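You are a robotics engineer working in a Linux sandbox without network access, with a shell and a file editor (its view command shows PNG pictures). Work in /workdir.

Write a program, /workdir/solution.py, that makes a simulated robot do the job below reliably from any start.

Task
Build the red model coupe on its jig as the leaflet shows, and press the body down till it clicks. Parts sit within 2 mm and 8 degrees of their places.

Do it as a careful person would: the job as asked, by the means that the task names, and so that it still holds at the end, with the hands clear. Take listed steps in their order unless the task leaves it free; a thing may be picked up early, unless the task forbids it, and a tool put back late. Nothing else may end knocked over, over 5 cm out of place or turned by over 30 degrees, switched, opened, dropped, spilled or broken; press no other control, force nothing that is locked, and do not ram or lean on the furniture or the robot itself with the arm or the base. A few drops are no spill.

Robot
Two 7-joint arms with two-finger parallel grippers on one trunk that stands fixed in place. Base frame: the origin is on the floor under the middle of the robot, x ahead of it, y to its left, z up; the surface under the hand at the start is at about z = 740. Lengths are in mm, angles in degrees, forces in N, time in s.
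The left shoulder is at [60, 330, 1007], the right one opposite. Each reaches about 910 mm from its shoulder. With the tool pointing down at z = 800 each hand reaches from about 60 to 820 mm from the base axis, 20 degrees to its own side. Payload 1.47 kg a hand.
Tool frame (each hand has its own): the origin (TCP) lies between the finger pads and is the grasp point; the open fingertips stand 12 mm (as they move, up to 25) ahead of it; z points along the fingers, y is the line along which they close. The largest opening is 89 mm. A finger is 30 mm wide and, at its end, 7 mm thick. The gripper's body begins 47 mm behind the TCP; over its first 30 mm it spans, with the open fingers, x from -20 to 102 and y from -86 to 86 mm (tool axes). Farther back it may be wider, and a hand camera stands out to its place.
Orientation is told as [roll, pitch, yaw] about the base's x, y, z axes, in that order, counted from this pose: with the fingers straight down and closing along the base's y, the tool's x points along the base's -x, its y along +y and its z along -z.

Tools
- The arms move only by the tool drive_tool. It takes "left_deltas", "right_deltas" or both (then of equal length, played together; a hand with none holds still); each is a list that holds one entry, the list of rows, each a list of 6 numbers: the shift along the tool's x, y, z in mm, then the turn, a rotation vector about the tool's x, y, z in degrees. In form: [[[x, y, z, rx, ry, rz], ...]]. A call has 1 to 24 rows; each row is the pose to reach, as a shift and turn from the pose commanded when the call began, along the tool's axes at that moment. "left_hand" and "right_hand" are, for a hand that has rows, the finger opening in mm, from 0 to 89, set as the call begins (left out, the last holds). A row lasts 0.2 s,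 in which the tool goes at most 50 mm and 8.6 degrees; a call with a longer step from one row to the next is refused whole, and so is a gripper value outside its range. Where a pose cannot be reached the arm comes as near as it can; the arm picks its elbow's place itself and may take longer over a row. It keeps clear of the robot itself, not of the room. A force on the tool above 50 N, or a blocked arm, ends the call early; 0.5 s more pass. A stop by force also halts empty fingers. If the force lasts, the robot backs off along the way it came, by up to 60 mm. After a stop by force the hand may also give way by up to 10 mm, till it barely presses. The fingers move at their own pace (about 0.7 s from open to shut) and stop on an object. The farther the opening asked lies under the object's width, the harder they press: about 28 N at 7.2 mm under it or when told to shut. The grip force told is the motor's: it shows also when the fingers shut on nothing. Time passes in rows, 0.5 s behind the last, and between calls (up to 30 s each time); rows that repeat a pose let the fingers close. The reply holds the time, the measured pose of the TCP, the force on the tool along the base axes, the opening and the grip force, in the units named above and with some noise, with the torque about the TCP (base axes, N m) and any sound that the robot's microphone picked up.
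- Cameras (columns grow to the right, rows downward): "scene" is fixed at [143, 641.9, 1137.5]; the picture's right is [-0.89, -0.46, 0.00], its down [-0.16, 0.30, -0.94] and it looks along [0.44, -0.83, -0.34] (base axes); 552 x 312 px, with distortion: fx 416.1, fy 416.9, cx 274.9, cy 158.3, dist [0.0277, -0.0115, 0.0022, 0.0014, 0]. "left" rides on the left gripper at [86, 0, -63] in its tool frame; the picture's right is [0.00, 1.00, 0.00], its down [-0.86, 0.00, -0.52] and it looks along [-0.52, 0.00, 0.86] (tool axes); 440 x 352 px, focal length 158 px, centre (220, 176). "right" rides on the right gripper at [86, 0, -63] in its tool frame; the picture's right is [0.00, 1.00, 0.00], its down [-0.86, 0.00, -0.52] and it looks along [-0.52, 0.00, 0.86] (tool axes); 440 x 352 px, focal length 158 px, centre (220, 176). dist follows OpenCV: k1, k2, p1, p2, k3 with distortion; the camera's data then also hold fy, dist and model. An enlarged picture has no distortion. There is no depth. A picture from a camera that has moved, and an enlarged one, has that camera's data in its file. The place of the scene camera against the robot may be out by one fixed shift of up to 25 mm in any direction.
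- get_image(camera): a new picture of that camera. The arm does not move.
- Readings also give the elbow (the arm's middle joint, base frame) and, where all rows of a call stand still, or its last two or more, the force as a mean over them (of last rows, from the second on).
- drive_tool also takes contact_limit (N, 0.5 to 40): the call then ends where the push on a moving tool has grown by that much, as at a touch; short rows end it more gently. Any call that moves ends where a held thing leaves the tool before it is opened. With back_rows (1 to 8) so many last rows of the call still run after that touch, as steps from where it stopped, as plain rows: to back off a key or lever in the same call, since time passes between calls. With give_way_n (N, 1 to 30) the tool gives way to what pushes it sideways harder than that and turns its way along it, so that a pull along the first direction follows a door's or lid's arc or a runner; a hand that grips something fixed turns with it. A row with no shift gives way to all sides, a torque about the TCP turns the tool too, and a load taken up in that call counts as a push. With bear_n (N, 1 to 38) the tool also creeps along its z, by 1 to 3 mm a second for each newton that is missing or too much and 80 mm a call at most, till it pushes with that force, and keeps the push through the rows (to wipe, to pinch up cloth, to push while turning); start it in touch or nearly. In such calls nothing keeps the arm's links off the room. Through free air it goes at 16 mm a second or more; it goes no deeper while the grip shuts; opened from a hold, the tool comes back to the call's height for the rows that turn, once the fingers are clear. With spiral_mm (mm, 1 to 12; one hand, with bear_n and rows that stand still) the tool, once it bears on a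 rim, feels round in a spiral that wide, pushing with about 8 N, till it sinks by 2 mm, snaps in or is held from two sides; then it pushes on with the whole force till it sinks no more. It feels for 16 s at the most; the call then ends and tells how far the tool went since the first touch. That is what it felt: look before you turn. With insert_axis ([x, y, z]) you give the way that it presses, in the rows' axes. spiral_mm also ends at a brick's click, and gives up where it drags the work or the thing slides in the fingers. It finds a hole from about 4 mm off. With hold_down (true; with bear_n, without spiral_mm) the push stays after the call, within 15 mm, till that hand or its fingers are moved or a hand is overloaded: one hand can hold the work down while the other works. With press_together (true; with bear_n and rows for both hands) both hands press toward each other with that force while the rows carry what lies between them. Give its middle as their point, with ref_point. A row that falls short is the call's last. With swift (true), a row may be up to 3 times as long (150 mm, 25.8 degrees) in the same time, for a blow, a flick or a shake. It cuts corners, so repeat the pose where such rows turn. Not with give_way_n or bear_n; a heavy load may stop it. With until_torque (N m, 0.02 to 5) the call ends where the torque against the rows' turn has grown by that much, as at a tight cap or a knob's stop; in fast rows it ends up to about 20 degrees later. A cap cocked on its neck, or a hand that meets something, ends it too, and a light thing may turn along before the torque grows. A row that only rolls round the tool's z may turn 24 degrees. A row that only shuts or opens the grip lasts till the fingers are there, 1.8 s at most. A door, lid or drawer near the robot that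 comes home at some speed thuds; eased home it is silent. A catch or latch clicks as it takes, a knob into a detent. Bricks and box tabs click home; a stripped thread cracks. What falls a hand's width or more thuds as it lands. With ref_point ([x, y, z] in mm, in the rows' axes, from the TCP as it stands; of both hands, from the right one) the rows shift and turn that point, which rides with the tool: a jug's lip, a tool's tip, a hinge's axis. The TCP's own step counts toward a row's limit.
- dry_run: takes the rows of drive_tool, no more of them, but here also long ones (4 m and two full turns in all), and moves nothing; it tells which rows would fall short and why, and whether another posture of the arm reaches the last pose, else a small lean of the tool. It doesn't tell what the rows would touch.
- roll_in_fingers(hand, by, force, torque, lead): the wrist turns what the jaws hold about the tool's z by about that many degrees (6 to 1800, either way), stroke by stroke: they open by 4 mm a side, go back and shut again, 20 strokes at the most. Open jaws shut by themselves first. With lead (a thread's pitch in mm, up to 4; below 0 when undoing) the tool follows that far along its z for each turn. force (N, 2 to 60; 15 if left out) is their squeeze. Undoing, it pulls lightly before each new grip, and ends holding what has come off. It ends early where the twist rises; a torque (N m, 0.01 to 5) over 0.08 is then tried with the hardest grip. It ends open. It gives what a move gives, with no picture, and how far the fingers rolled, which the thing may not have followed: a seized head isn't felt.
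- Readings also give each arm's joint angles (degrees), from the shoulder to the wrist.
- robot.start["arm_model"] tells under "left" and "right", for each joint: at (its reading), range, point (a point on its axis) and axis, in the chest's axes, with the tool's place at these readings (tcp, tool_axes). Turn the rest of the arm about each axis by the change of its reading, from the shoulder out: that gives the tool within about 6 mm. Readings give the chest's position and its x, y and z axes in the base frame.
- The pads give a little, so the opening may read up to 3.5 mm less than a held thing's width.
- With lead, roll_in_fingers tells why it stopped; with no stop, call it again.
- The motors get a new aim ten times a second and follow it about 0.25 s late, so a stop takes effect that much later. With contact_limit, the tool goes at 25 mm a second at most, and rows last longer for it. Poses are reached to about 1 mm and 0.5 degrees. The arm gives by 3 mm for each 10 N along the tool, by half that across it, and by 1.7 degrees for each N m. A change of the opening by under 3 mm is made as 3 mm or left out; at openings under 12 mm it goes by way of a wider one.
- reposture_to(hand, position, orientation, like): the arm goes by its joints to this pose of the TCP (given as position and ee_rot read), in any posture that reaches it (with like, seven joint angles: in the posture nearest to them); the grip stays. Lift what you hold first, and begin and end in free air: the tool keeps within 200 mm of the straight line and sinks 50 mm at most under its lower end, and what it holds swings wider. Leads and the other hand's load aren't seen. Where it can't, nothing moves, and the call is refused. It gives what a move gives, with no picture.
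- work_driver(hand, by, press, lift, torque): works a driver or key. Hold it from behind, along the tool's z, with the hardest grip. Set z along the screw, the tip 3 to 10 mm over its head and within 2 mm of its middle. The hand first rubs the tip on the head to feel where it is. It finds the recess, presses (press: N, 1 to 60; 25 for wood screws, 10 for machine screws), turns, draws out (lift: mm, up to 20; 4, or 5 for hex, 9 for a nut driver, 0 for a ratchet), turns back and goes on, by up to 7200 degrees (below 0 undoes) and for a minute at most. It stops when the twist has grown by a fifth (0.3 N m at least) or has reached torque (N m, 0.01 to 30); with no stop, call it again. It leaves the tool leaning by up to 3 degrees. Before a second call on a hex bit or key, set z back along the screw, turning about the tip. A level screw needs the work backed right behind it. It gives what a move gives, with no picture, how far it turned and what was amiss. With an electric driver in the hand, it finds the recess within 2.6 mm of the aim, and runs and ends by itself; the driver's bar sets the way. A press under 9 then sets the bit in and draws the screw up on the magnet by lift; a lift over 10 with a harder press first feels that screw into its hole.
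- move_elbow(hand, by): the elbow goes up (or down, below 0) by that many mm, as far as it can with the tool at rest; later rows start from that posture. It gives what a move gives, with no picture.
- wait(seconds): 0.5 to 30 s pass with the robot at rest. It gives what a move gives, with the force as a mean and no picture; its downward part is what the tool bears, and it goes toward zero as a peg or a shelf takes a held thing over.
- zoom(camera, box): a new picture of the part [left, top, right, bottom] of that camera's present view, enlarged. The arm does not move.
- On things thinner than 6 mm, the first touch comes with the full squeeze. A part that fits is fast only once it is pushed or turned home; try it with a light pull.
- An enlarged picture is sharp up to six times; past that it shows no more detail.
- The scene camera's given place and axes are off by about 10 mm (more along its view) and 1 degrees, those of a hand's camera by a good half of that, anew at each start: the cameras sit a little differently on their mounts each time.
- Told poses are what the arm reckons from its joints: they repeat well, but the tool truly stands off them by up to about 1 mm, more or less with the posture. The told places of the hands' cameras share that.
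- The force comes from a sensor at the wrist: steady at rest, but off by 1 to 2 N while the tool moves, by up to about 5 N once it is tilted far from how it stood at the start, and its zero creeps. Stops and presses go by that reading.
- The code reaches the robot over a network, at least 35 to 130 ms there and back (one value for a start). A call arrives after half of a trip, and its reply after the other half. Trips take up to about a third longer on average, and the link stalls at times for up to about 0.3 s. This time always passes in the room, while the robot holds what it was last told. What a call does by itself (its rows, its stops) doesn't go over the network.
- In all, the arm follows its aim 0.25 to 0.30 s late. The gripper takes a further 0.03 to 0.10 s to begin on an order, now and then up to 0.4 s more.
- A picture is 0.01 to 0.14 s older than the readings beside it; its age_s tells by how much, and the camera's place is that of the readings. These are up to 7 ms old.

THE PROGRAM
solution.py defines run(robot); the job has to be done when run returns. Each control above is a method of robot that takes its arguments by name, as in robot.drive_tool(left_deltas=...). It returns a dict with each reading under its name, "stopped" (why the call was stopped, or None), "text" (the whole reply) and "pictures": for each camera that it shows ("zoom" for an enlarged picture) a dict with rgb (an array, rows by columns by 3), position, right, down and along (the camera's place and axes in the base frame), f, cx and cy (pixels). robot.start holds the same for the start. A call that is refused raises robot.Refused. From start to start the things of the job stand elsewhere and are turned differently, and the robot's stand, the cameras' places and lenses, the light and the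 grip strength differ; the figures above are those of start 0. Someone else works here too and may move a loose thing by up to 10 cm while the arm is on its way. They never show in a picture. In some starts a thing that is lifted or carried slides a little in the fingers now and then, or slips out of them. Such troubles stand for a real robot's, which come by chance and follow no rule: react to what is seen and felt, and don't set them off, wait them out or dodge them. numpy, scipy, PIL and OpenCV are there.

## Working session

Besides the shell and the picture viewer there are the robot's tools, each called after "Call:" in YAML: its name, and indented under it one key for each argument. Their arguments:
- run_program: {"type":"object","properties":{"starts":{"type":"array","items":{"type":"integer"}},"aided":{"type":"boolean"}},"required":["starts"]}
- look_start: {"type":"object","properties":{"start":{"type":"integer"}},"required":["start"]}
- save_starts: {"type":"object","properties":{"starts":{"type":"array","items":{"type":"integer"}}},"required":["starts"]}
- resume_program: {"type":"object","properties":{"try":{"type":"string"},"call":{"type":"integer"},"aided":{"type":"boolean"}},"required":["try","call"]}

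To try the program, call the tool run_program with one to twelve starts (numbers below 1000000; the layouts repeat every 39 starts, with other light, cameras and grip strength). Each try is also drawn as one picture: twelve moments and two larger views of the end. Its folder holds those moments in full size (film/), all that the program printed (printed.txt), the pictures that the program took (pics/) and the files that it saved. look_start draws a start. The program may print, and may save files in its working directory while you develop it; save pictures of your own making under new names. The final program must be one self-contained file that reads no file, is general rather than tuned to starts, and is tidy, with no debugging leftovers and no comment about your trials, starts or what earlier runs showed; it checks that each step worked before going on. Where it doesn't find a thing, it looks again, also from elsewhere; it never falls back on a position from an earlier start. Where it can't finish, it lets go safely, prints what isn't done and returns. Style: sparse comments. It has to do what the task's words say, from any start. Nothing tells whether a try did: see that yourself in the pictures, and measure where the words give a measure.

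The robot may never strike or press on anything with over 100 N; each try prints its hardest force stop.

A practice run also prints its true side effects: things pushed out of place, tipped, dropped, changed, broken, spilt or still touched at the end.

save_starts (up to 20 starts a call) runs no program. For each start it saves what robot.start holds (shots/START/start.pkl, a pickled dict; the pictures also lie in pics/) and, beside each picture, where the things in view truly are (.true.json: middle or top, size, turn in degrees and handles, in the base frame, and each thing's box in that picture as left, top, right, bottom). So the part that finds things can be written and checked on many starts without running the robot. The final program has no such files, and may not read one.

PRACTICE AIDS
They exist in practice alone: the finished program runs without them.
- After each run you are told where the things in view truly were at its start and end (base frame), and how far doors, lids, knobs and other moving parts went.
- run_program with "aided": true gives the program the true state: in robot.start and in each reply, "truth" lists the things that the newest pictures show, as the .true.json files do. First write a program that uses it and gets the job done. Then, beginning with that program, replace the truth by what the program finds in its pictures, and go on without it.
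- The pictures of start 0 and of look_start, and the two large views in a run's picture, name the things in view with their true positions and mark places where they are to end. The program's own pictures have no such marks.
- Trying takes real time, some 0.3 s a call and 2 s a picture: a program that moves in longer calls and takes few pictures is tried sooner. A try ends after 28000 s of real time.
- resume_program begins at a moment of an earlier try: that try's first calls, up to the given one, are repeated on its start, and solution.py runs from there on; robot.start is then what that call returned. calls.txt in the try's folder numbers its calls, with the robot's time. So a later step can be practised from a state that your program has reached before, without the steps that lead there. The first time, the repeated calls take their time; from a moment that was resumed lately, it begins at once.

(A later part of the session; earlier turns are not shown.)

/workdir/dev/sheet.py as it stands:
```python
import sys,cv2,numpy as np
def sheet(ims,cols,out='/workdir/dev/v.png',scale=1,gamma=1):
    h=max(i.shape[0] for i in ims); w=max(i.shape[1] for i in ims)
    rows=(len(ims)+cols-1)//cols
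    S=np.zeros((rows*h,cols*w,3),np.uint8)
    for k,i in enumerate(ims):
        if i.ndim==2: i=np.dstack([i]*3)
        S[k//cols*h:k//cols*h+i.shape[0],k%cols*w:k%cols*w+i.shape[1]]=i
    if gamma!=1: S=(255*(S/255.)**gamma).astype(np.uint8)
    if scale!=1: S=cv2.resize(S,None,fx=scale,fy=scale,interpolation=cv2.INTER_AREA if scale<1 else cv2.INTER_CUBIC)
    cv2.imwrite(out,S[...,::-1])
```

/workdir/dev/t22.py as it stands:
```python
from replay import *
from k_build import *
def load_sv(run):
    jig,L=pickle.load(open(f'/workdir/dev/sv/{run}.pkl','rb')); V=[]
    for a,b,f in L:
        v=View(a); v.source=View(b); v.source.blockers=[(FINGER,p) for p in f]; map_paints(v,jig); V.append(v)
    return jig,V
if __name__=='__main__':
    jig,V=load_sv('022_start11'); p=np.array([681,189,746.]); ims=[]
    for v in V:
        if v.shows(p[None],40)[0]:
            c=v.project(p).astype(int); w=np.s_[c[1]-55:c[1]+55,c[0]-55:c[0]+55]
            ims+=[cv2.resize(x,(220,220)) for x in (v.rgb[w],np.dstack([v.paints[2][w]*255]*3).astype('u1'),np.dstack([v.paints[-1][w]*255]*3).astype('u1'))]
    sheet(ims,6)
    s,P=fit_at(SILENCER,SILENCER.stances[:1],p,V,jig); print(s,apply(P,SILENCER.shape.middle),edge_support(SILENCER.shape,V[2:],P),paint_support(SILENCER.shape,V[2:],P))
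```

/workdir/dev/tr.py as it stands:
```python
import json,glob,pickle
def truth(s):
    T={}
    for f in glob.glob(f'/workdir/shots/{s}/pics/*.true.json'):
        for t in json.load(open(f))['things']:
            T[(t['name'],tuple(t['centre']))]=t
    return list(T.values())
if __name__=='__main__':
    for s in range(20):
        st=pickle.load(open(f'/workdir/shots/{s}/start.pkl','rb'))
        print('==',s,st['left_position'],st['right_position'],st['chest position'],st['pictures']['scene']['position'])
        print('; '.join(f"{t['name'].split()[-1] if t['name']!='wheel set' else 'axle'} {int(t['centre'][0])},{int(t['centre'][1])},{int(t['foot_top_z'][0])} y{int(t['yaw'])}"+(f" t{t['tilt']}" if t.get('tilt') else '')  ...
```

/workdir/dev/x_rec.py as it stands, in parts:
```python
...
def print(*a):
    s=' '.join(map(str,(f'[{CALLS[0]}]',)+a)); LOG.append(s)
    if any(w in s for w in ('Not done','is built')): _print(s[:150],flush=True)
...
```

```bash
cd /workdir && cat src/c_fit.py src/j_hands.py
```

```text
from b_shapes import *  #DEV

# ---------------------------------------------------------------- fitting shapes to pictures


def sample(image, pixels):
    pixels = np.asarray(pixels, np.float32)
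    flat = pixels.reshape(len(pixels), -1, 2)
    values = cv2.remap(image, flat, None, cv2.INTER_LINEAR, borderMode=cv2.BORDER_REPLICATE)
    return values.reshape(pixels.shape[:-1] + image.shape[2:])


def to_bytes(shares):
    return np.uint8(255 * shares + 0.5)


def disc(width):
    return cv2.getStructuringElement(cv2.MORPH_ELLIPSE, (width, width))


def greenish(tone):
    return (tone[..., 1] > tone[..., 0] + 0.1) & (tone[..., 1] > tone[..., 2] - 0.05)


class View:
    """A picture, its camera's pose, and the (shape, pose) pairs known to stand in the way."""

    def __init__(self, picture):
        self.rgb = np.ascontiguousarray(picture["rgb"], np.uint8)
        self.focal = picture["f"]
        self.centre = np.array([picture["cx"], picture["cy"]]) - 0.5
        self.size = np.array(self.rgb.shape[1::-1])
        self.pose = self.given = shift(*picture["position"])
        self.given[:3, :3] = Rotation.from_matrix(np.c_[picture["right"], picture["down"], picture["along"]]).as_matrix()
        self.tone = np.log(cv2.GaussianBlur(self.rgb.astype(np.float32), (0, 0), 0.8) + 20)
        self.blockers = []
        self.source = None  # the view that this one was redrawn from
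        self.paints = None
        self.credit = np.ones((1, 1), np.float32)  # low where edges are the background's own

    @cached_property
    def plain(self):
        """The tones with the bright lines wiped off the green mat."""
        depth = apply(inv(self.pose), self.on_level(self.size / 2, TABLE_HEIGHT))[2]
        opened = cv2.morphologyEx(self.tone, cv2.MORPH_OPEN, disc(2 * int(1.2 * self.focal / max(depth, 100) + 1.8) + 1))
        return np.where(greenish(opened)[..., None], opened, self.tone)

    @property
    def eye(self):
        return self.pose[:3, 3]

    def pixels(self, camera_points):
        return self.centre + self.focal * camera_points[..., :2] / np.maximum(camera_points[..., 2:], 1)

    def project(self, points):
        return self.pixels(apply(inv(self.pose), points))

    def rays(self, pixels):
        flat = (np.asarray(pixels, float) - self.centre) / self.focal
        return flat @ self.pose[:3, :2].T + self.pose[:3, 2]

    def on_level(self, pixels, z):
        rays = self.rays(pixels)
        return self.eye + rays * (z - self.eye[2]) / np.minimum(rays[..., 2:], -1e-3)

    def silhouette(self, solids, pose, grow=0):
        mask = np.zeros(self.rgb.shape[:2], np.uint8)
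        for corners in solids:
            pixels = np.clip(self.project(apply(pose, corners)), -1e4, 1e4)
            cv2.fillConvexPoly(mask, cv2.convexHull(pixels.round().astype(np.int32)), 1)
        return cv2.dilate(mask, disc(2 * grow + 1)) > 0

    def shows(self, points, border=4):
        pixels = self.project(points)
        seen = ((pixels > border) & (pixels < self.size - 1 - border)).all(1)
        if self.source:
            seen &= self.source.shows(points, 1)
        for shape, pose in self.blockers:
            if seen.any():
                local = inv(pose)
                ends, eye = apply(local, points[seen]), apply(local, self.eye)
                if norm(np.cross(unit(ends - eye), shape.middle - eye), axis=1).min() < shape.radius:
                    seen[seen] = ~shape.hides(ends, eye)
        return seen


class Edges:
    """The edges that a shape shows from a pose, each paired with the likeliest edge of the picture near it."""

    def __init__(self, shape, view, pose, reach, most=400):
        index = shape.edges_seen(apply(inv(pose), view.eye), most)
        self.expected = len(index)
        self.index = index[view.shows(apply(pose, shape.points[index]))]
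        self.points = shape.points[self.index]
        self.view = view
        in_camera = inv(view.pose) @ pose
        pixels = view.pixels(apply(in_camera, self.points))
        along = view.pixels(apply(in_camera, self.points + shape.tangents[self.index])) - pixels
        self.scale = view.focal / max(apply(in_camera, shape.middle)[2], 40)
        self.length = np.minimum(norm(along, axis=1) / self.scale, 1)
        along = unit(along)
        self.across = along[:, ::-1] * [1, -1]
        self.length *= self._loneliness(pixels.astype(np.float32))
        self.offset, self.strength = self._search(view.plain if reach > 1 else view.tone, pixels, along, max(int(reach * self.scale), 2) + 1)
        self.found = pixels + self.across * self.offset[:, None]

    def _loneliness(self, pixels):
        """Edges too close together to be told apart count for less."""
        x, y = (column[:, None] - column for column in pixels.T)
        near = x * x + y * y < 10
        in_line = abs(x * self.across[:, :1] + y * self.across[:, 1:]) < 0.7
        return ((near & in_line).sum(1) / near.sum(1)) ** 1.5

    def _search(self, tone, pixels, along, steps):
        if not len(pixels):
            return np.zeros(0), np.zeros(0)
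        offsets = np.arange(-steps - 1, steps + 2)
        line = pixels[:, None] + self.across[:, None] * offsets[:, None]
        strip = sample(tone, line[:, :, None] + along[:, None, None] * np.array([-2.0, 0, 2.0])[:, None])
        mean = strip.mean(2)
        rise = norm(mean[:, 2:] - mean[:, :-2], axis=2) / 2
        sideways = norm(strip[:, 1:-1, 2] - strip[:, 1:-1, 0], axis=2) / 4
        clean = np.maximum(rise - 1.5 * sideways - 0.006, 0)[:, 1:-1]
        before, here, after = rise[:, :-2], rise[:, 1:-1], rise[:, 2:]
        strength = clean / (clean + 0.04) * ((here >= before) & (here > after)) * sample(self.view.credit, line[:, 2:-2])
        best = (strength * np.exp(-(offsets[2:-2] / steps) ** 2)).argmax(1)
        at = np.arange(len(best)), best
        fine = (after[at] - before[at]) / np.maximum(2 * (2 * here[at] - before[at] - after[at]), 1e-6)
        return offsets[2:-2][best] + np.clip(fine, -0.5, 0.5), strength[at]

    def misses(self, pose):
        return ((self.view.project(apply(pose, self.points)) - self.found) * self.across).sum(1)

    def weights(self, misses, spread):
        return self.length * self.strength / (1 + (misses / spread) ** 2) ** 2


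def adjust(layout, slack, reaches, start=None, most=400):
    """Finds the numbers for which layout(numbers), a list of (shape, view, pose), best covers the pictures' edges.

    slack is how far each number is thought to lie from zero; reaches are the search widths of the rounds."""
    slack = np.asarray(slack, float)
    numbers = np.zeros(len(slack)) if start is None else np.array(start, float)
    for reach in reaches:
        items = layout(numbers)
        varied = [layout(numbers + step) for step in 0.01 * np.eye(len(slack))]
        terms = []
        for i, (shape, view, pose) in enumerate(items):
            edges = Edges(shape, view, pose, reach, most)
            misses = edges.misses(pose)
            slopes = np.array([edges.misses(other[i][2]) - misses for other in varied]).T / 0.01
            terms.append((edges, misses, slopes))
        change = np.zeros(len(slack))
        for share in (0.9, 0.6, 0.4, 0.3):
            matrix, vector = np.diag(slack ** -2.0), -numbers / slack ** 2
            for edges, misses, slopes in terms:
                spread = max(share * reach * edges.scale, 1.0)
                weighted = slopes.T * edges.weights(misses + slopes @ change, spread) / (1 + 0.3 * spread ** 2)
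                matrix, vector = matrix + weighted @ slopes, vector - weighted @ misses
            change = np.linalg.solve(matrix, vector)
        numbers = numbers + change
    return numbers


def refine(shape, views, pose, reaches=(3, 2, 1.2, 0.7, 0.5), slack=(5, 5, 5, 10, 10, 10), most=400, axes=np.eye(4)):
    """The pose nearby that fits best; the slack is along and about the given axes, set in the shape's middle."""
    pivot = axes.copy()
    pivot[:3, 3] = apply(pose, shape.middle)
    rest = inv(pivot) @ pose

    def layout(step):
        moved = pivot @ twist(step) @ rest
        return [(shape, view, moved) for view in views]
    return pivot @ twist(adjust(layout, slack, reaches, most=most)) @ rest


def edge_tally(shape, views, pose):
    """How much of the shape's visible outline lies on edges of the pictures, and how much there is of it."""
    got = due = 0.0
    for view in views:
        edges = Edges(shape, view, pose, 0.6, 900)
        got += edges.weights(edges.offset, max(0.6 * edges.scale, 2.0)).sum()
        due += max(edges.length.sum(), 0.15 * edges.expected)
    return got, max(due, 1)


def edge_support(shape, views, pose):
    return np.divide(*edge_tally(shape, views, pose))


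def edge_gain(shape, views, pose):
    """Like the support, but of two poses that fit, the one that explains more edges wins."""
    return np.dot(edge_tally(shape, views, pose), (1, -0.35))


class Evidence:
    """Blurred maps of a picture's edges by direction, laid level around a point: for trying many poses fast."""

    DIRECTIONS = 12

    def __init__(self, view, point, radius, grain):
        self.view, self.grain = view, grain
        self.width = int(2.6 * radius / grain) + 8
        self.corner = point - np.array([1, 1, 0]) * grain * self.width / 2
        line = np.arange(self.width) * grain
        pixels = view.project(self.corner + np.dstack(np.meshgrid(line, line, 0)))
        blur = 0.4 * grain * view.focal / max(apply(inv(view.pose), point)[2], 40)
        tone = sample(view.plain if blur < 0.6 else cv2.GaussianBlur(view.plain, (0, 0), blur), pixels)
        dx, dy = cv2.Sobel(tone, -1, 1, 0) / 8, cv2.Sobel(tone, -1, 0, 1) / 8
        xx, yy, xy = (dx * dx).sum(2), (dy * dy).sum(2), (dx * dy).sum(2)
        rise = np.maximum(np.sqrt(xx + yy) - 0.012, 0)
        strength, direction = rise / (rise + 0.05) * sample(view.credit, pixels), np.arctan2(2 * xy, xx - yy)
        layers = (cv2.dilate(strength * np.exp(4 * np.cos(direction - 2 * np.pi * k / self.DIRECTIONS) - 4), np.ones((3, 3)))
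                  for k in range(self.DIRECTIONS))
        self.edges = np.array([to_bytes(cv2.GaussianBlur(layer, (0, 0), 1.0)) for layer in layers])
        self.edges[:, ((pixels < 0) | (pixels > view.size - 1)).any(2)] = to_bytes(0.15)
        self.paints = None if view.paints is None else np.array([sample(layer, pixels) for layer in view.paints])

    def cells(self, points):
        eye = self.view.eye
        level = eye + (points - eye) * (eye[2] - self.corner[2]) / np.maximum(eye[2] - points[..., 2:], 1)
        return (level - self.corner)[..., :2] / self.grain

    def _sums(self, maps, layer, points, moves):
        seen = self.view.shows(points, -np.inf)
        cells = self.cells(points[seen]).round().astype(int)
        flat = (layer[seen] * self.width + cells[:, 1]) * self.width + cells[:, 0]
        return maps.take(flat[:, None] + moves, mode="clip").sum(0) / 255, max(seen.sum(), 0.3 * len(seen))

    def tally(self, shape, pose, shifts):
        """For each shift of the pose, the evidence found; and the most there could be."""
        middle = apply(pose, shape.middle)
        moves = (self.cells(middle + shifts) - self.cells(middle)).round().astype(int) @ [1, self.width]
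        index = shape.edges_seen(apply(inv(pose), self.view.eye), 130)
        points = apply(pose, shape.points[index])
        along = self.cells(points + shape.tangents[index] @ pose[:3, :3].T) - self.cells(points)
        layer = (np.arctan2(along[:, 0], -along[:, 1]) * self.DIRECTIONS / np.pi).round().astype(int) % self.DIRECTIONS
        got, due = self._sums(self.edges, layer, points, moves)
        if self.paints is None:
            return got, due
        index = shape.skin_seen(apply(inv(pose), self.view.eye), 70)
        painted, skin = self._sums(self.paints, shape.paint[index], apply(pose, shape.skin[index]), moves)
        return got * (0.3 + 0.7 * painted / max(skin, 1)), due


def lattice(half, step, heights=(0.0,)):
    line = np.arange(-(half // step), half // step + 1) * step
    return np.array(list(itertools.product(line, line, heights)))


def search(shape, views, poses, shifts, grain=0.7, keep=4, lifts=None):
    """The few best of all the poses at all the shifts, best first; lifts(pose) adds a height to each shift."""
    middles = np.array([apply(pose, shape.middle) for pose in poses])
    radius = shape.radius + norm(shifts, axis=1).max() + norm(middles - middles.mean(0), axis=1).max()
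    maps = [Evidence(view, middles.mean(0), radius, grain) for view in views]
    found = []
    for pose in poses:
        moves = shifts + np.outer(lifts(pose), UP) if lifts else shifts
        got, due = (sum(column) for column in zip(*(evidence.tally(shape, pose, moves) for evidence in maps)))
        found.append((got.max() / max(due, 1), shift(*moves[got.argmax()]) @ pose))
    return [pose for _, pose in sorted(found, key=lambda pair: -pair[0])[:keep]]


def best_fit(shape, views, poses, shifts, slack, axes=np.eye(4), expected=None):
    """The expected pose, refined, unless a search finds one that fits the close views clearly better."""
    guesses = [poses[0] if expected is None else expected] + search(shape, views, poses, shifts, max(shape.radius / 130, 0.25), 3)
    fits = [refine(shape, views, pose, (1.0, 0.6, 0.4, 0.3), slack, 300, axes) for pose in guesses]
    got, due = np.array([edge_tally(shape, views, pose) for pose in fits]).T
    got[0] += np.clip(13, 0.03 * due[0], 0.15 * due[0])
    return fits[np.argmax(got / due)]
from i_bench import *  #DEV

# ---------------------------------------------------------------- handling a part

SQUEEZE = 8.0  # how far under a part's width the fingers are told to shut
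TOUCH = 4.0  # N


class Hold:
    """A part between an arm's fingers."""

    def __init__(self, arm, part, held):
        self.arm, self.part, self.width = arm, part, arm.opening
        self.set(held)

    def set(self, held):
        self.held, self.part.pose = held, self.arm.pose @ held
        self.arm.load = apply(held, self.part.shape.corners)

    @property
    def lost(self):
        return self.arm.opening < max(self.width - 5, 1.5)


def misplacement(kind, pose, goal):
    """The shift of the middle along the goal's axes, and the turn, from the goal to the pose."""
    nearest = max(inv(goal) @ pose @ kind.symmetries, key=np.trace)
    spin = untwist(nearest)[3:] * kind.turns_that_matter
    return np.r_[apply(nearest, kind.shape.middle) - kind.shape.middle, spin]


class Hands(Bench):
    def __init__(self, robot):
        super().__init__(robot)
        self.hold = None

    def approach(self, plan):
        for pick in itertools.islice(plan.picks(), 6):
            with suppress(OutOfReach):
                self.go(pick.arm, plan.part.pose @ pick.grip @ shift(z=-28), min(pick.width + PICK_GAP, WIDEST))
                return pick
        raise Setback(f"no way was found to take the {plan.part.kind.name}")

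    def pick(self, plan, wary):
        """Lifts the part; tells whether it is held squarely."""
        part = plan.part
        arm, grip, held, width, square = self.approach(plan)
        view = self.look_at(arm, part, 8)
        seen = best_fit(part.shape, [view], [part.pose], lattice(2, 0.35), (1, 1, 0.02, 0.02, 0.02, 0.1))
        print("pre", (seen - part.pose)[:3, 3].round(1), edge_support(part.shape, [view], seen).round(2))  #DEV
        part.pose = seen
        note("pre", [view], part)  #DEV
        if edge_support(part.shape, [view], seen) < (0.7 if wary else 0.45) * part.clarity:
            raise Setback(f"the {part.kind.name} has moved")
        tool = seen @ grip
        if not (arm.move(tool @ shift(z=-16), stride=4, contact_limit=TOUCH) and arm.move(tool, stride=1.5, contact_limit=TOUCH)):
            if not close(arm.pose, tool, 1.8, 2):
                arm.move(tool @ shift(z=-28), stride=10)
                part.failed_grips.append(tool)
                raise Setback(f"the fingers did not get down to the {part.kind.name}")
        arm.grip(width - SQUEEZE)
        astray = apply(inv(arm.pose) @ tool, 20 * UP) - 20 * UP
        print("grip", arm.opening, width, astray.round(1), arm.force)  #DEV
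        self.hold = Hold(arm, part, shift(astray[0], 0, astray[2]) @ held)
        if abs(arm.opening - width) > (3 if square else 8) or self.hold.lost:
            self.release(max(width - arm.opening, 0) + PICK_GAP)
            part.failed_grips.append(tool)
            raise Setback(f"the fingers missed the {part.kind.name}")
        aside = self.way_out(part, tool, width)
        if not arm.move(shift(*aside) @ tool, shift(*aside + 14 * UP) @ tool, stride=4, contact_limit=3 * TOUCH) and not self.hold.lost:
            if arm.reply["stopped"]:
                self.release()
                raise Setback(f"the {part.kind.name} did not come free")
        return square

    def way_out(self, part, tool, width):
        """The shift that frees the part from under whatever overhangs it."""
        cloud = apply(part.pose, part.shape.skin[:200])
        things = [(shape, inv(pose)) for shape, pose in self.table.things(part) if shape is not BOARD]

        def rubbing(aside):
            way = np.vstack([np.linspace(0.5 * UP, aside, 5), aside * 0.85 + np.arange(3, 36, 3)[:, None] * UP])
            points = (cloud + way[:, None]).reshape(-1, 3)
            return sum((shape.distance(apply(into, points)) < 0).sum() for shape, into in things) + norm(aside)

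        asides = [apply(turn(z=yaw), [distance, 0, 0.8]) for distance in (5, 10, 18, 30) for yaw in range(0, 360, 30)]
        room = self.table.room(np.array([shift(*aside) @ tool for aside in asides]), width, width, part)
        return min([np.zeros(3), *np.array(asides)[room > 1]], key=rubbing)

    def look_in_hand(self):
        """Finds how the part sits in the fingers; it may have slid and tipped."""
        hold = self.hold
        arm, part, shape = hold.arm, hold.part, hold.part.shape
        hold.set(hold.held)
        view = self.look_at(arm, part, 9)
        tip = view.tool @ shift(z=tip_reach(arm.opening) - 3)
        expected = view.tool @ hold.held
        down = unit(np.cross(tip[:3, 1], np.cross(tip[:3, 1], UP)))
        shifts = lattice(1.05, 0.35) @ tip[:3, :3].T
        for tippings in (range(-12, 13, 4), range(-90, 91, 5)):
            guesses = [shift(*down * slid) @ tip @ turn(y=tipped) @ inv(tip) @ expected for tipped in tippings for slid in np.arange(-6, 11, 1.5)]
            pose = best_fit(shape, [view], guesses, shifts, (0.1, 1, 3, 1, 2, 2), view.tool, expected)
            support = edge_support(shape, [view], pose)
            if support > 0.75 * part.clarity:
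                break
        print("hand", (apply(inv(view.tool) @ pose, shape.middle) - apply(hold.held, shape.middle)).round(1), untwist(inv(view.tool) @ pose @ inv(hold.held))[3:].round(1), support.round(2))  #DEV
        if support > 0.3:
            hold.set(inv(view.tool) @ pose)
        note("hand", [view], part)  #DEV
        if hold.lost:
            raise Setback(f"the {part.kind.name} slipped out of the fingers")

    def release(self, gap=RELEASE_GAP + 0.3):
        """Eases the push, opens till the fingers press on nothing, and draws back."""
        hold, self.hold = self.hold, None
        arm = hold.arm
        hold.set(hold.held)
        arm.load = np.zeros((0, 3))
        arm.move(shift(z=max((arm.pose - arm.aim)[2, 3], 0)) @ arm.aim)
        for opening in np.minimum(hold.width + gap + np.array([0, 3.3, 6.6]), WIDEST):
            arm.grip(opening)
            if arm.squeeze < 1 and abs(arm.opening - opening) < 1:
                break
            print("   still squeezing", opening, arm.opening, arm.squeeze)  #DEV
        arm.move(arm.aim @ shift(z=-22), stride=3, contact_limit=2 * TOUCH)

    def free_spot(self, part):
        """A level place, well clear of everything, where both arms can work."""
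        table = self.table
        local = lattice(300, 15) + [0, 0, MAT_Z]
        beyond = beyond_board(local).max(1)
        local[beyond > 0, 2] = TABLE_Z
        spots = apply(table.jig, local)
        cloud = np.vstack([apply(pose, shape.cloud[::5]) for shape, pose in table.things(part) if shape is not BOARD]
                          + [apply(table.jig, BOARD.cloud[BOARD.cloud[:, 2] > MAT_Z + 1])])
        room = np.minimum(cKDTree(cloud[:, :2]).query(spots[:, :2])[0], np.where(beyond > 0, beyond + 10, 30 - beyond))
        costs = 5 * np.maximum(part.shape.radius + 70 - room, 0) + norm(spots[:, :2] - (450, 0), axis=1)
        return spots[np.where(spots[:, 0] > 390, costs, np.inf).argmin()]

    def set_down(self, plan):
        hold = self.hold
        arm, spot = hold.arm, self.free_spot(hold.part)
        for _ in range(3):
            cost, tool = plan.setting_down(arm, hold.held, hold.width, spot)
            print("set down", round(cost, 1), spot.round(), lean_of(tool).round())  #DEV
            with suppress(OutOfReach):
                self.go(arm, shift(z=12) @ tool)
                rest = tool @ hold.held
                self.look_in_hand()
                if close(tool @ hold.held, rest, 12, 6):
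                    break
        self.touch_down(spot[2])

    def touch_down(self, level):
        arm, part, width = self.hold.arm, self.hold.part, self.hold.width
        lowest = np.vstack([apply(arm.aim, arm.load) + 1.5 * UP, apply(arm.aim, hand_corners(width, width + PICK_GAP)) - 0.5 * UP])[:, 2].min()
        rest = shift(z=level - lowest) @ arm.aim
        if lowest < level + 17 or arm.move(shift(z=13) @ rest, stride=5, contact_limit=TOUCH):
            arm.move(rest, stride=1, contact_limit=0.6 * TOUCH)
        self.release(PICK_GAP)
        part.pose = part.kind.toppled(part.pose)

    def let_go(self):
        """Leaves the hands empty after a setback."""
        hold = self.hold
        if hold and not hold.lost:
            spot = self.free_spot(hold.part)
            with suppress(Setback):
                self.go(hold.arm, shift(*spot + 30 * UP - apply(hold.arm.aim, hold.arm.load).min(0)) @ hold.arm.aim)
            if not hold.lost:
                self.touch_down(spot[2])
        if self.hold:
            print("LOST", hold.part.kind.name, apply(inv(self.table.jig) @ hold.arm.pose @ hold.held, hold.part.shape.middle).round())  #DEV
            self.release()
```

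```bash
cd /workdir && ls runs/025_start43 runs/025_start43/pics; cat runs/025_start43/printed.txt; cat runs/025_start43/calls.txt | cut -c1-200; ls shots; cat dev/replay.py dev/sv.py dev/t24.py
```

```text
runs/025_start43:
calls.txt
film
film.png
log.txt
pics
printed.txt
record.pkl
solution.py

runs/025_start43/pics:
000_left.json
000_left.png
000_right.json
000_right.png
000_scene.json
000_scene.png
004_zoom.json
004_zoom.png
006_zoom.json
006_zoom.png
007_zoom.json
007_zoom.png
[8] Not done: the left arm did not get there. Still to be fitted: wheel set, wheel set, engine, plenum, plenum, silencer, spare wheel, tub, seat, seat
1 4.6 s drive_tool
2 7.8 s drive_tool
3 7.8 s zoom
4 10.7 s drive_tool
5 10.9 s zoom
6 11.0 s zoom
7 13.6 s drive_tool
8 14.6 s drive_tool
9 20.0 s drive_tool
0
1
10
11
12
13
14
15
16
17
18
19
2
3
4
5
6
7
8
9
import sys,pickle,glob,cv2,json,numpy as np
sys.path[:0]=['/workdir/src','/workdir/dev']
np.set_printoptions(suppress=True,linewidth=200,legacy='1.25')
from sheet import sheet
def folder(run):
    run=str(run)
    return sorted(glob.glob(f'/workdir/runs/{run}' if '_' in run else f'/workdir/runs/*_start{run}'))[-1]
def record(run): return pickle.load(open(folder(run)+'/record.pkl','rb'))
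def load(run): return record(run)['calls']
import functools
@functools.cache
def files(run):
    z=sorted(glob.glob(folder(run)+'/pics/*_zoom.png'),key=lambda f:int(f.split('/')[-1].split('_')[0]))
    return dict(zip([i for i,c in enumerate(load(run)) if c[0]=='zoom'],z))
def pic(run,n,k='zoom'): return cv2.imread(files(run)[n] if n else f'{folder(run)}/pics/000_{k}.png')[...,::-1]
class End(BaseException): pass
class Replay:
    replay=True
    class Refused(Exception): pass
    def __init__(s,run,stop=None):
        s.run=run; s.L=load(run)[:stop]; s.n=0; s.start=s.get(0)
    def get(s,n):
        rep=dict(s.L[n][2])
        rep['pictures']={k:dict(p,rgb=pic(s.run,n,k)) for k,p in rep['pictures'].items()}
        return rep
    def __getattr__(s,name):
        def call(**kw):
            if name=='zoom':
                a=s.n+(s.L[s.n][0]!='zoom'); b=a
                while b<len(s.L) and s.L[b][0]=='zoom': b+=1
                if a==b: raise End(s.n,name)
                s.n=min(range(a,b),key=lambda i:abs(np.subtract(s.L[i][1]['box'],kw['box'])).sum()+.5*(i==s.n)); return s.get(s.n)
            s.n+=1
            while s.n<len(s.L) and s.L[s.n][0]=='zoom': s.n+=1
            if s.n>=len(s.L) or s.L[s.n][0]!=name: raise End(s.n,name)
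            if 'refused' in s.L[s.n][2]: raise s.Refused(s.L[s.n][2]['refused'])
            return s.get(s.n)
        return call
def overlay(v,items,gamma=.7,s=1,flip=False,text=None):
    from c_fit import Edges,apply
    im=(255*(v.rgb/255.)**gamma).astype('u1'); im=cv2.resize(im,None,fx=s,fy=s,interpolation=cv2.INTER_CUBIC)
    for sh,T in items:
        e=Edges(sh,v,T,.6,3000); px=(v.project(apply(T,e.points))+.5)*s-.5
        ok=e.weights(e.offset,max(.6*e.scale,2))/np.maximum(e.length,1e-3)>.2
        for q,o in zip(px,ok): im[int(round(q[1])):int(round(q[1]))+1+(s>1.4),int(round(q[0])):int(round(q[0]))+1+(s>1.4)]=(0,255,255) if o else (255,0,255)
    im=np.ascontiguousarray(im[::-1,::-1]) if flip else im
    if text: cv2.putText(im,text,(3,14),0,.5,(0,0,0),3); cv2.putText(im,text,(3,14),0,.5,(255,255,0),1)
    return im
"""sv.py RUN...: replays set-up and first survey; caches the overviews in /tmp/sv"""
from replay import *
import resource,os,time
mem=lambda:resource.getrusage(resource.RUSAGE_SELF).ru_maxrss//1024
m=[mem()]
import k_build,i_bench
from k_build import *
m.append(mem()); os.makedirs('/workdir/dev/sv',exist_ok=True)
for run in sys.argv[1:]:
    V=[]; o=i_bench.map_paints
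    def mp(v,jig):
        s=v.source; pk=lambda v:dict(rgb=v.rgb,f=v.focal,cx=v.centre[0]+.5,cy=v.centre[1]+.5,position=v.pose[:3,3],right=v.pose[:3,0],down=v.pose[:3,1],along=v.pose[:3,2])
        V.append((pk(v),pk(s),[p for _,p in s.blockers])); m.append(mem()); o(v,jig); m.append(mem())
    i_bench.map_paints=mp
    b=Builder(Replay(run)); b.set_up(); m.append(mem()); b.survey([s.kind for s in STEPS],[]); m.append(mem()); i_bench.map_paints=o
    pickle.dump((b.table.jig,V),open(f'/workdir/dev/sv/{run}.pkl','wb'))
    for s in STEPS[3],STEPS[6]: Plan(b.table,b.arms,b.table.loose(s.kind)[0],b.goal(s)); m.append(mem())
print(m)
from t22 import *
import tr
for run in sys.argv[1:]:
    jig,V=load_sv(run); st=int(run.split('start')[1])
    lf=find_leaflet(V,jig); account_for(V,PAN,jig); account_for(V,LEAFLET,lf)
    F=find_parts([s.kind for s in STEPS],V,jig); T=tr.truth(st%39)
    o=[]
    for k,p in F:
        m=apply(p,k.shape.middle); t=min(T,key=lambda t:norm(m[:2]-t['centre'][:2])); d=norm(m[:2]-t['centre'][:2])
        o.append(f"{k.name[:4]} {find_parts.scores[id(p)][0]:.2f}"+('' if d<6 and k.name.split()[0] in t['name'] else f" !{m.round()} {t['name']} {d:.0f}")+('' if k.upright(p) else ' fallen'))
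    print(run,len(F),'; '.join(o))
```

```bash
cd /workdir && cat src/d_arm.py src/d_table.py; cat dev/x_rec.py; cat dev/sheet.py
```

```text
from b_shapes import *  #DEV
from c_fit import *  #DEV

# ---------------------------------------------------------------- the arms

DOWN = turn(y=180)


class Stuck(Exception):
    """The job cannot go on."""


class Setback(Exception):
    """A step went wrong and is to be begun again."""


class OutOfReach(Setback):
    """Another pose may serve."""


def tool_pose(position, yaw=0.0, pitch=0.0):
    return shift(*position) @ turn(z=yaw) @ turn(y=-pitch) @ DOWN


def lean_of(tools):
    return np.degrees(np.arccos(np.clip(-tools[..., 2, 2], -1, 1)))


def yaw_of(tools):
    """The yaw that is left once the tool's lean is undone."""
    return heading(-tools[..., :2, 0] - tools[..., :2, 2] * tools[..., 2:3, 0] / (1.000001 - tools[..., 2:3, 2]))


class Arm:
    def __init__(self, robot, side):
        self.robot, self.side = robot, side
        self.sign = 1 if side == "left" else -1
        self.shoulder = np.add(robot.start["chest position"], robot.start["arm_model"][side]["point"][0])
        self.mount = np.eye(4)  # the camera's true pose in its told one
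        self.offset = np.zeros(3)  # brings this arm's readings into the frame that both arms share
        self.load = np.zeros((0, 3))  # the corners of what it holds
        self.barred = []  # poses that it failed to reach
        self.heard = ""
        self.lens = View(robot.start["pictures"][side])
        self.bias_terms = np.c_[np.diag([0.1, 0.1, 1, 0.1, 0.1, 0.1]), np.zeros(6)]
        self.read(robot.start)
        self.reconcile(self.lens)
        self.told_aim, self.arrivals = self.told, 1

    def read(self, reply):
        self.reply, self.fresh = reply, not reply["stopped"]
        self.heard += str(reply.get("heard", ""))
        self.opening, self.squeeze, self.joints = (reply[f"{self.side}_{name}"] for name in ("opening", "grip_force", "joint angles"))
        self.force = np.array(reply[f"{self.side}_contact_force"], float)
        roll, pitch, yaw = reply[f"{self.side}_ee_rot"]
        self.told = shift(*reply[f"{self.side}_position"]) @ turn(z=yaw) @ turn(y=pitch) @ turn(x=roll) @ DOWN
        return reply

    def reconcile(self, view):
        """Pictures tell the tool's place otherwise than readings do: by a shift fixed in the room and one fixed on the hand."""
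        gap = (view.given @ inv(CAMERA) - self.told)[:3, 3]
        self.bias_terms = np.vstack([self.bias_terms, np.c_[np.eye(3), self.told[:3, :3], gap]])
        self.room_bias, self.hand_bias = np.linalg.lstsq(self.bias_terms[:, :6], self.bias_terms[:, 6], rcond=None)[0].reshape(2, 3)
        self.fresh = False

    def place(self, view):
        view.tool = shift(*self.offset - self.room_bias) @ view.given @ inv(CAMERA) @ shift(*-self.hand_bias)
        view.pose = view.tool @ CAMERA @ self.mount

    @property
    def pose(self):
        return shift(*self.offset) @ self.told

    @property
    def aim(self):
        """The pose last commanded, which the next rows start from."""
        return shift(*self.offset) @ self.told_aim

    def stretch(self, tools):
        """The distance from shoulder to wrist."""
        axis = tools[..., :3, 2]
        to_wrist = tools[..., :3, 3] - 247 * axis - self.shoulder
        axial = (to_wrist * axis).sum(-1)
        return np.hypot(axial, norm(np.cross(to_wrist, axis), axis=-1) - 76)

    def bearing(self, tools):
        return heading(tools[..., :3, 3] - 150 * tools[..., :3, 2] - self.shoulder)

    def wrist_turn(self, tools):
        """From 0 to 360; the last joint's stops lie at both ends."""
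        return (yaw_of(tools) - self.bearing(tools)) % 360

    def strain(self, tools):
        """Zero for an easy pose, infinite for one out of reach."""
        stretch, wound = self.stretch(tools), abs(self.wrist_turn(tools) - 180)
        inward = -(unit(tools[..., :2, 3] - self.shoulder[:2]) * tools[..., :2, 2]).sum(-1)
        nearness = np.maximum([(stretch - 600) / 36, (310 - stretch) / 50, (wound - 140) / 26, (inward - 0.2) / 0.5], 0)
        reached = nearness.max(0) < 1
        for pose in self.barred:
            reached &= (abs(tools - pose)[..., :3, :] > (0.12, 0.12, 0.12, 45)).any((-1, -2))
        return np.where(reached, (nearness ** 2).sum(0), np.inf)

    def drive(self, poses, opening=None, **options):
        """Tells whether the rows ran to their end."""
        if opening is not None:
            options[f"{self.side}_hand"] = float(np.clip(opening, 0, WIDEST))
        rows = np.array([untwist(inv(self.aim) @ pose) for pose in poses])
        stopped = self.read(self.robot.drive_tool(**{f"{self.side}_deltas": [rows.tolist()]}, **options))["stopped"]
        said = [l.replace("the force on the tool changed by as much as", "touch#").split("#")[0][:130] for l in self.reply["text"].split("\n") if not l.startswith(("left_", "right_", "chest", "clock", "stops so", "hardest")) and "joints allow" not in l]  #DEV
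        if said: print("   said", said, self.force)  #DEV
        self.told_aim, start = self.told_aim @ twist(rows[-1]), self.told_aim
        if stopped:  # the aim is left on the rows' line, as far along as the tool got
            line = np.vstack([np.linspace(a, b, 30) for a, b in zip([0 * rows[0], *rows], rows)])
            self.told_aim = start @ twist(line[norm(line - untwist(inv(start) @ self.told), axis=1).argmin()])
            self.arrivals = 0
        if not close(self.aim, self.pose, 2.5 + 0.7 * norm(self.force), 2):
            self.told_aim, self.arrivals = self.told, 1
        return not stopped

    def arrive(self):
        """At rest in free air the tool stands, on average, where it is aimed."""
        self.arrivals = min(self.arrivals + 1, 10)
        self.told_aim = self.told_aim @ twist(untwist(inv(self.aim) @ self.pose) / self.arrivals)

    def leg(self, start, goal, stride=35.0):
        """Even steps from one pose to another, turning the way that keeps the wrist off its stops."""
        lean0, lean1 = (unit(np.cross(-UP, tool[:3, 2])) * lean_of(tool) for tool in (start, goal))
        yaw = yaw_of(start)
        swing = (yaw_of(goal) - yaw + 180) % 360 - 180
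        wound = 180 + self.sign * self.joints[6] + swing + self.bearing(start) - self.bearing(goal)
        swing += 360 * round((self.wrist_turn(goal) - wound) / 360)
        count = int(max(norm((goal - start)[:3, 3]) / stride, np.hypot(swing, norm(lean1 - lean0)) / 6.5)) + 1
        return [shift(*(start + (goal - start) * t)[:3, 3]) @ turn(*(lean0 + (lean1 - lean0) * t)) @ turn(z=yaw + swing * t) @ DOWN
                for t in np.arange(1, count + 1) / count]

    def move(self, *goals, opening=None, stride=40.0, **options):
        """Goes through the poses and comes to rest; tells whether it got there."""
        path = [self.aim]
        for goal in goals:
            step = untwist(inv(path[-1]) @ goal)
            count = int(max(norm(step[:3]) / stride, norm(step[3:]) / 7.5)) + 1
            path += [path[-1] @ twist(step * t) for t in np.arange(1, count + 1) / count]
        path = path[1:] + 3 * path[-1:]
        for first in range(0, len(path), 24):
            if not close(self.aim, path[first], 49, 8.5) or not self.drive(path[first:first + 24], opening, **options):
                return False
        return close(self.pose, goals[-1], 4, 3)

    def glide(self, *goals, **options):
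        """Moves through free air; tells whether it got there."""
        if self.move(*goals, **options):
            self.arrive()
            return True
        if self.reply["stopped"]:
            raise Setback(f"the {self.side} arm was stopped on its way")
        return False

    def straighten(self):
        """Brings the elbow back over the line from shoulder to wrist; it drifts aside as the arm works."""
        like = np.array(self.joints)
        like[[0, 2, 6]] = -self.sign * self.bearing(self.pose), 0, self.sign * (self.wrist_turn(self.pose) - 180)
        self.read(self.reply)
        self.told_aim, self.arrivals = self.told, 5
        self.read(self.robot.reposture_to(hand=self.side, position=self.reply[f"{self.side}_position"],
                                          orientation=self.reply[f"{self.side}_ee_rot"], like=like.tolist()))
        print("  straight", self.side, like.round(), np.round(self.joints), untwist(inv(self.aim) @ self.pose).round(1), self.reply["stopped"])  #DEV
        if not close(self.aim, self.pose, 2.5, 2):
            self.told_aim, self.arrivals = self.told, 1

    def grip(self, opening):
        self.drive([self.aim] * 2, opening)

    def zoom(self, pixel, half_height):
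        half = np.clip(half_height, self.lens.size[1] / 12, self.lens.size[1] / 2) * self.lens.size / self.lens.size[1]
        pixel = np.clip(pixel, half, self.lens.size - half)
        window = np.r_[pixel - half, pixel + half].round().astype(int).tolist()
        for _ in range(5):  # the arm may still be creeping
            view = View(self.robot.zoom(camera=self.side, box=window)["pictures"]["zoom"])
            if self.fresh:
                self.reconcile(view)
            self.place(view)
            before, self.told = self.told, shift(*-self.offset) @ view.tool
            if close(before, self.told, 0.28, 0.18):
                break
        view.opening = self.opening
        view.blockers = [(FINGER, pose) for pose in finger_poses(view.tool, self.opening)]
        view.call = getattr(self.robot, "n", 0)  #DEV
        return view

    def look(self, points, border=4.0):
        """An enlarged picture that holds the points."""
        in_camera = apply(inv(self.pose @ CAMERA @ self.mount), points)
        pixels = self.lens.pixels(in_camera)
        low, high = pixels.min(0), pixels.max(0)
        half = ((high - low) / 2 / self.lens.size).max() * self.lens.size[1]
        return self.zoom((low + high) / 2, half + border * self.lens.focal / max(in_camera[:, 2].mean(), 50))

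    def look_wide(self):
        return self.zoom(self.lens.size / 2, self.lens.size[1] / 2)

    def viewpoint(self, eye, yaw, pitch=0.0):
        """The tool's pose that puts the camera at the eye."""
        return tool_pose(eye, yaw, pitch) @ shift(*-CAMERA[:3, 3])

    def eased(self, tool, pivot):
        """The pose tipped about the pivot, toward the shoulder, as far as the reach demands."""
        axis = unit(np.cross(pivot - self.shoulder, UP))
        tools = np.array([shift(*pivot) @ turn(*axis * tip) @ shift(*-pivot) @ tool for tip in range(0, 40, 3)])
        return tools[np.argmin(self.strain(tools) + 0.1 * np.arange(len(tools)))]
from d_arm import *  #DEV

# ---------------------------------------------------------------- what is on the table, and the ways round it

WORK_AREA = 600.0  # to either side of the jig; a wall may stand beyond


class Part:
    def __init__(self, kind, pose):
        self.kind, self.shape, self.pose = kind, kind.shape, pose
        self.step = None  # that it was fitted in
        self.failed_grips = []
        self.clarity = 0.0  # how well its edges showed at the last close look

    @property
    def middle(self):
        return apply(self.pose, self.shape.middle)


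class Table:
    def __init__(self):
        self.jig = self.leaflet = None
        self.parts = []

    @property
    def level(self):
        return TABLE_HEIGHT if self.jig is None else self.jig[2, 3] + TABLE_Z

    def loose(self, kind):
        return [part for part in self.parts[::-1] if part.kind is kind and not part.step]

    def near_car(self, point):
        return (abs(apply(inv(self.jig), point)[:2]) < (125, 75)).all()

    def things(self, without=None):
        fixed = [(PAN, self.jig), (BOARD, self.jig), (LEAFLET, self.leaflet)]
        return [thing for thing in fixed if thing[1] is not None] + [(part.shape, part.pose) for part in self.parts if part is not without]

    def hiding(self, view, shape, pose):
        """The view with the fingers and everything on the table in its way, but for this one thing."""
        view = copy.copy(view)
        view.blockers = view.blockers[:2] + [(other, shift(z=-1.0) @ at) for other, at in self.things() if other is not shape or at is not pose]
        return view

    def room(self, tools, narrow, wide, without=None):
        """How far the hand stays from everything in each of these poses, which lie near one another."""
        cloud = np.vstack([apply(pose, shape.cloud) for shape, pose in self.things(without)])
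        boxes = hand_boxes(narrow, wide)
        corners = tools[:, None, :3, 3] + hand_corners(narrow, wide) @ tools[:, :3, :3].transpose(0, 2, 1)
        local = apply(inv(self.jig), corners)
        floor = np.minimum(local[..., 2] - TABLE_Z, np.maximum(beyond_board(local).max(2), local[..., 2] - MAT_Z))
        room = (floor - 6 * (hand_corners(narrow, wide)[:, 2] < -40)).min(1)
        above = room > 0
        if above.any():
            distance = norm((cloud - tools[above, :3, 3].mean(0))[:, :2], axis=1)
            fingers = room_around(tools[above], boxes[:4], cloud[distance < wide / 2 + 65])
            palm = room_around(tools[above], boxes[4:], cloud[distance < 220][::4]) - 9
            room[above] = np.min([room[above], fingers, palm], axis=0)
        return room

    def cleared(self, arm, tool):
        """The pose raised over everything, kept near the board and drawn back from the leaflet."""
        corners = np.vstack([hand_corners(0, WIDEST), arm.load])
        tops = [apply(part.pose, part.shape.corners)[:, 2].max() for part in self.parts]
        tool = shift(z=max(max(tops + [self.level + 52]) + 10 - apply(tool, corners)[:, 2].min(), 0)) @ tool
        if self.jig is not None:
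            along = apply(inv(self.jig) @ tool, corners)[:, 0]
            tool = shift(*(min(WORK_AREA - along.max(), 0) + max(-WORK_AREA - along.min(), 0)) * self.jig[:3, 0]) @ tool
        if self.leaflet is None:
            return tool
        x, y, z = apply(inv(self.leaflet) @ tool, corners).T
        depth = np.minimum(x - z * LEAFLET_SLOPE + 12, 2 * (LEAFLET_HALF_WIDTH + 50 - abs(y))).max()
        return shift(*-max(depth, 0) * self.leaflet[:3, 0]) @ tool

    def admits(self, arm, tool):
        return arm.strain(tool) < np.inf and close(tool, self.cleared(arm, tool), 0.5, 1)

    def travel(self, arm, goal, opening=None):
        """Goes up, across over everything, and down."""
        for _ in range(2):
            if abs(arm.joints[2]) > 28 and arm.glide(shift(*(arm.shoulder - arm.aim[:3, 3])[:2] * 0.04, 30) @ self.cleared(arm, arm.aim)):
                with suppress(arm.robot.Refused):
                    arm.straighten()
            start, end = self.cleared(arm, arm.aim), self.cleared(arm, goal)
            if opening is not None and abs(opening - arm.opening) > 2 and not close(start, arm.aim, 3, 1):
                arm.glide(start)
            if arm.glide(start, *(self.cleared(arm, pose) for pose in arm.leg(start, end)), goal, opening=opening):
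                return
            print("  travel fell short", untwist(inv(goal) @ arm.pose).round(1), arm.reply[f"{arm.side}_joint angles"], arm.stretch(goal).round(), arm.wrist_turn(goal).round(), lean_of(goal).round())  #DEV
        arm.barred.append(goal)
        raise OutOfReach(f"the {arm.side} arm did not get there")
import pickle as _pk, time as _tm
class _Rec:
    def __init__(s,r):
        s.r=r; s.start=r.start; s.Refused=r.Refused; s.L=[]; s.n=0; s.put('start',{},r.start)
    def put(s,name,kw,rep):
        rep=dict(rep); rep['pictures']={k:{a:p[a] for a in ('position','right','down','along','f','cx','cy')} for k,p in rep.get('pictures',{}).items()} if name in('start','zoom','get_image') else {}
        s.L.append((name,kw,rep))
    def __getattr__(s,name):
        def call(**kw):
            s.n+=1; CALLS[0]=s.n
            try: rep=getattr(s.r,name)(**kw)
            except s.Refused as e:
                s.put(name,kw,dict(refused=str(e))); raise
            s.put(name,kw,rep); return rep
        return call
CALLS=[0]; NOTES=[]; STATE={}
def note(what,views,part,**more):
    b=STATE['bench']; t=b.table
    NOTES.append(dict(what=what,call=CALLS[0],kind=part.kind.name,pose=part.pose.copy(),jig=t.jig,leaflet=t.leaflet,
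        others=[(p.kind.name,p.pose.copy(),p.step and STEPS.index(p.step)) for p in t.parts if p is not part],arms=[(a.mount,a.offset.copy(),a.bias_terms) for a in b.arms],
        views=[dict(call=v.call,pose=v.pose,focal=v.focal,centre=v.centre,tool=v.tool,opening=v.opening) for v in views],**more))
_init=Bench.__init__
def _init2(self,robot): _init(self,robot); STATE['bench']=self
Bench.__init__=_init2
_run=run; _print=print
LOG=[]
def print(*a):
    s=' '.join(map(str,(f'[{CALLS[0]}]',)+a)); LOG.append(s)
    if any(w in s for w in ('Not done','is built')): _print(s[:150],flush=True)
def run(robot):
    np.set_printoptions(suppress=True,linewidth=200,legacy='1.25')
    if type(robot).__name__=='Replay': return _run(robot)
    r=_Rec(robot); t=_tm.process_time()
    try: _run(r)
    finally:
        with open('record.pkl','wb') as f: _pk.dump(dict(calls=r.L,notes=NOTES),f)
        print(f'cpu {_tm.process_time()-t:.0f}')
        with open('log.txt','w') as f: f.write('\n'.join(LOG)+'\n')
import sys,cv2,numpy as np
def sheet(ims,cols,out='/workdir/dev/v.png',scale=1,gamma=1):
    h=max(i.shape[0] for i in ims); w=max(i.shape[1] for i in ims)
    rows=(len(ims)+cols-1)//cols
    S=np.zeros((rows*h,cols*w,3),np.uint8)
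    for k,i in enumerate(ims):
        if i.ndim==2: i=np.dstack([i]*3)
        S[k//cols*h:k//cols*h+i.shape[0],k%cols*w:k%cols*w+i.shape[1]]=i
    if gamma!=1: S=(255*(S/255.)**gamma).astype(np.uint8)
    if scale!=1: S=cv2.resize(S,None,fx=scale,fy=scale,interpolation=cv2.INTER_AREA if scale<1 else cv2.INTER_CUBIC)
    cv2.imwrite(out,S[...,::-1])
```

```bash
cd /workdir && python3 - <<'E'
import cv2,numpy as np
d='runs/025_start43/pics/'
ims=[cv2.imread(d+n+'.png') for n in ['000_left','000_right','000_scene','004_zoom','006_zoom','007_zoom']]
print([i.shape for i in ims])
ims=[cv2.resize(i,(640,512)) for i in ims]
cv2.imwrite('dev/v.png',np.vstack([np.hstack(ims[:3]),np.hstack(ims[3:])]))
E
```

```text
[(352, 440, 3), (352, 440, 3), (312, 552, 3), (352, 440, 3), (352, 440, 3), (352, 440, 3)]
```

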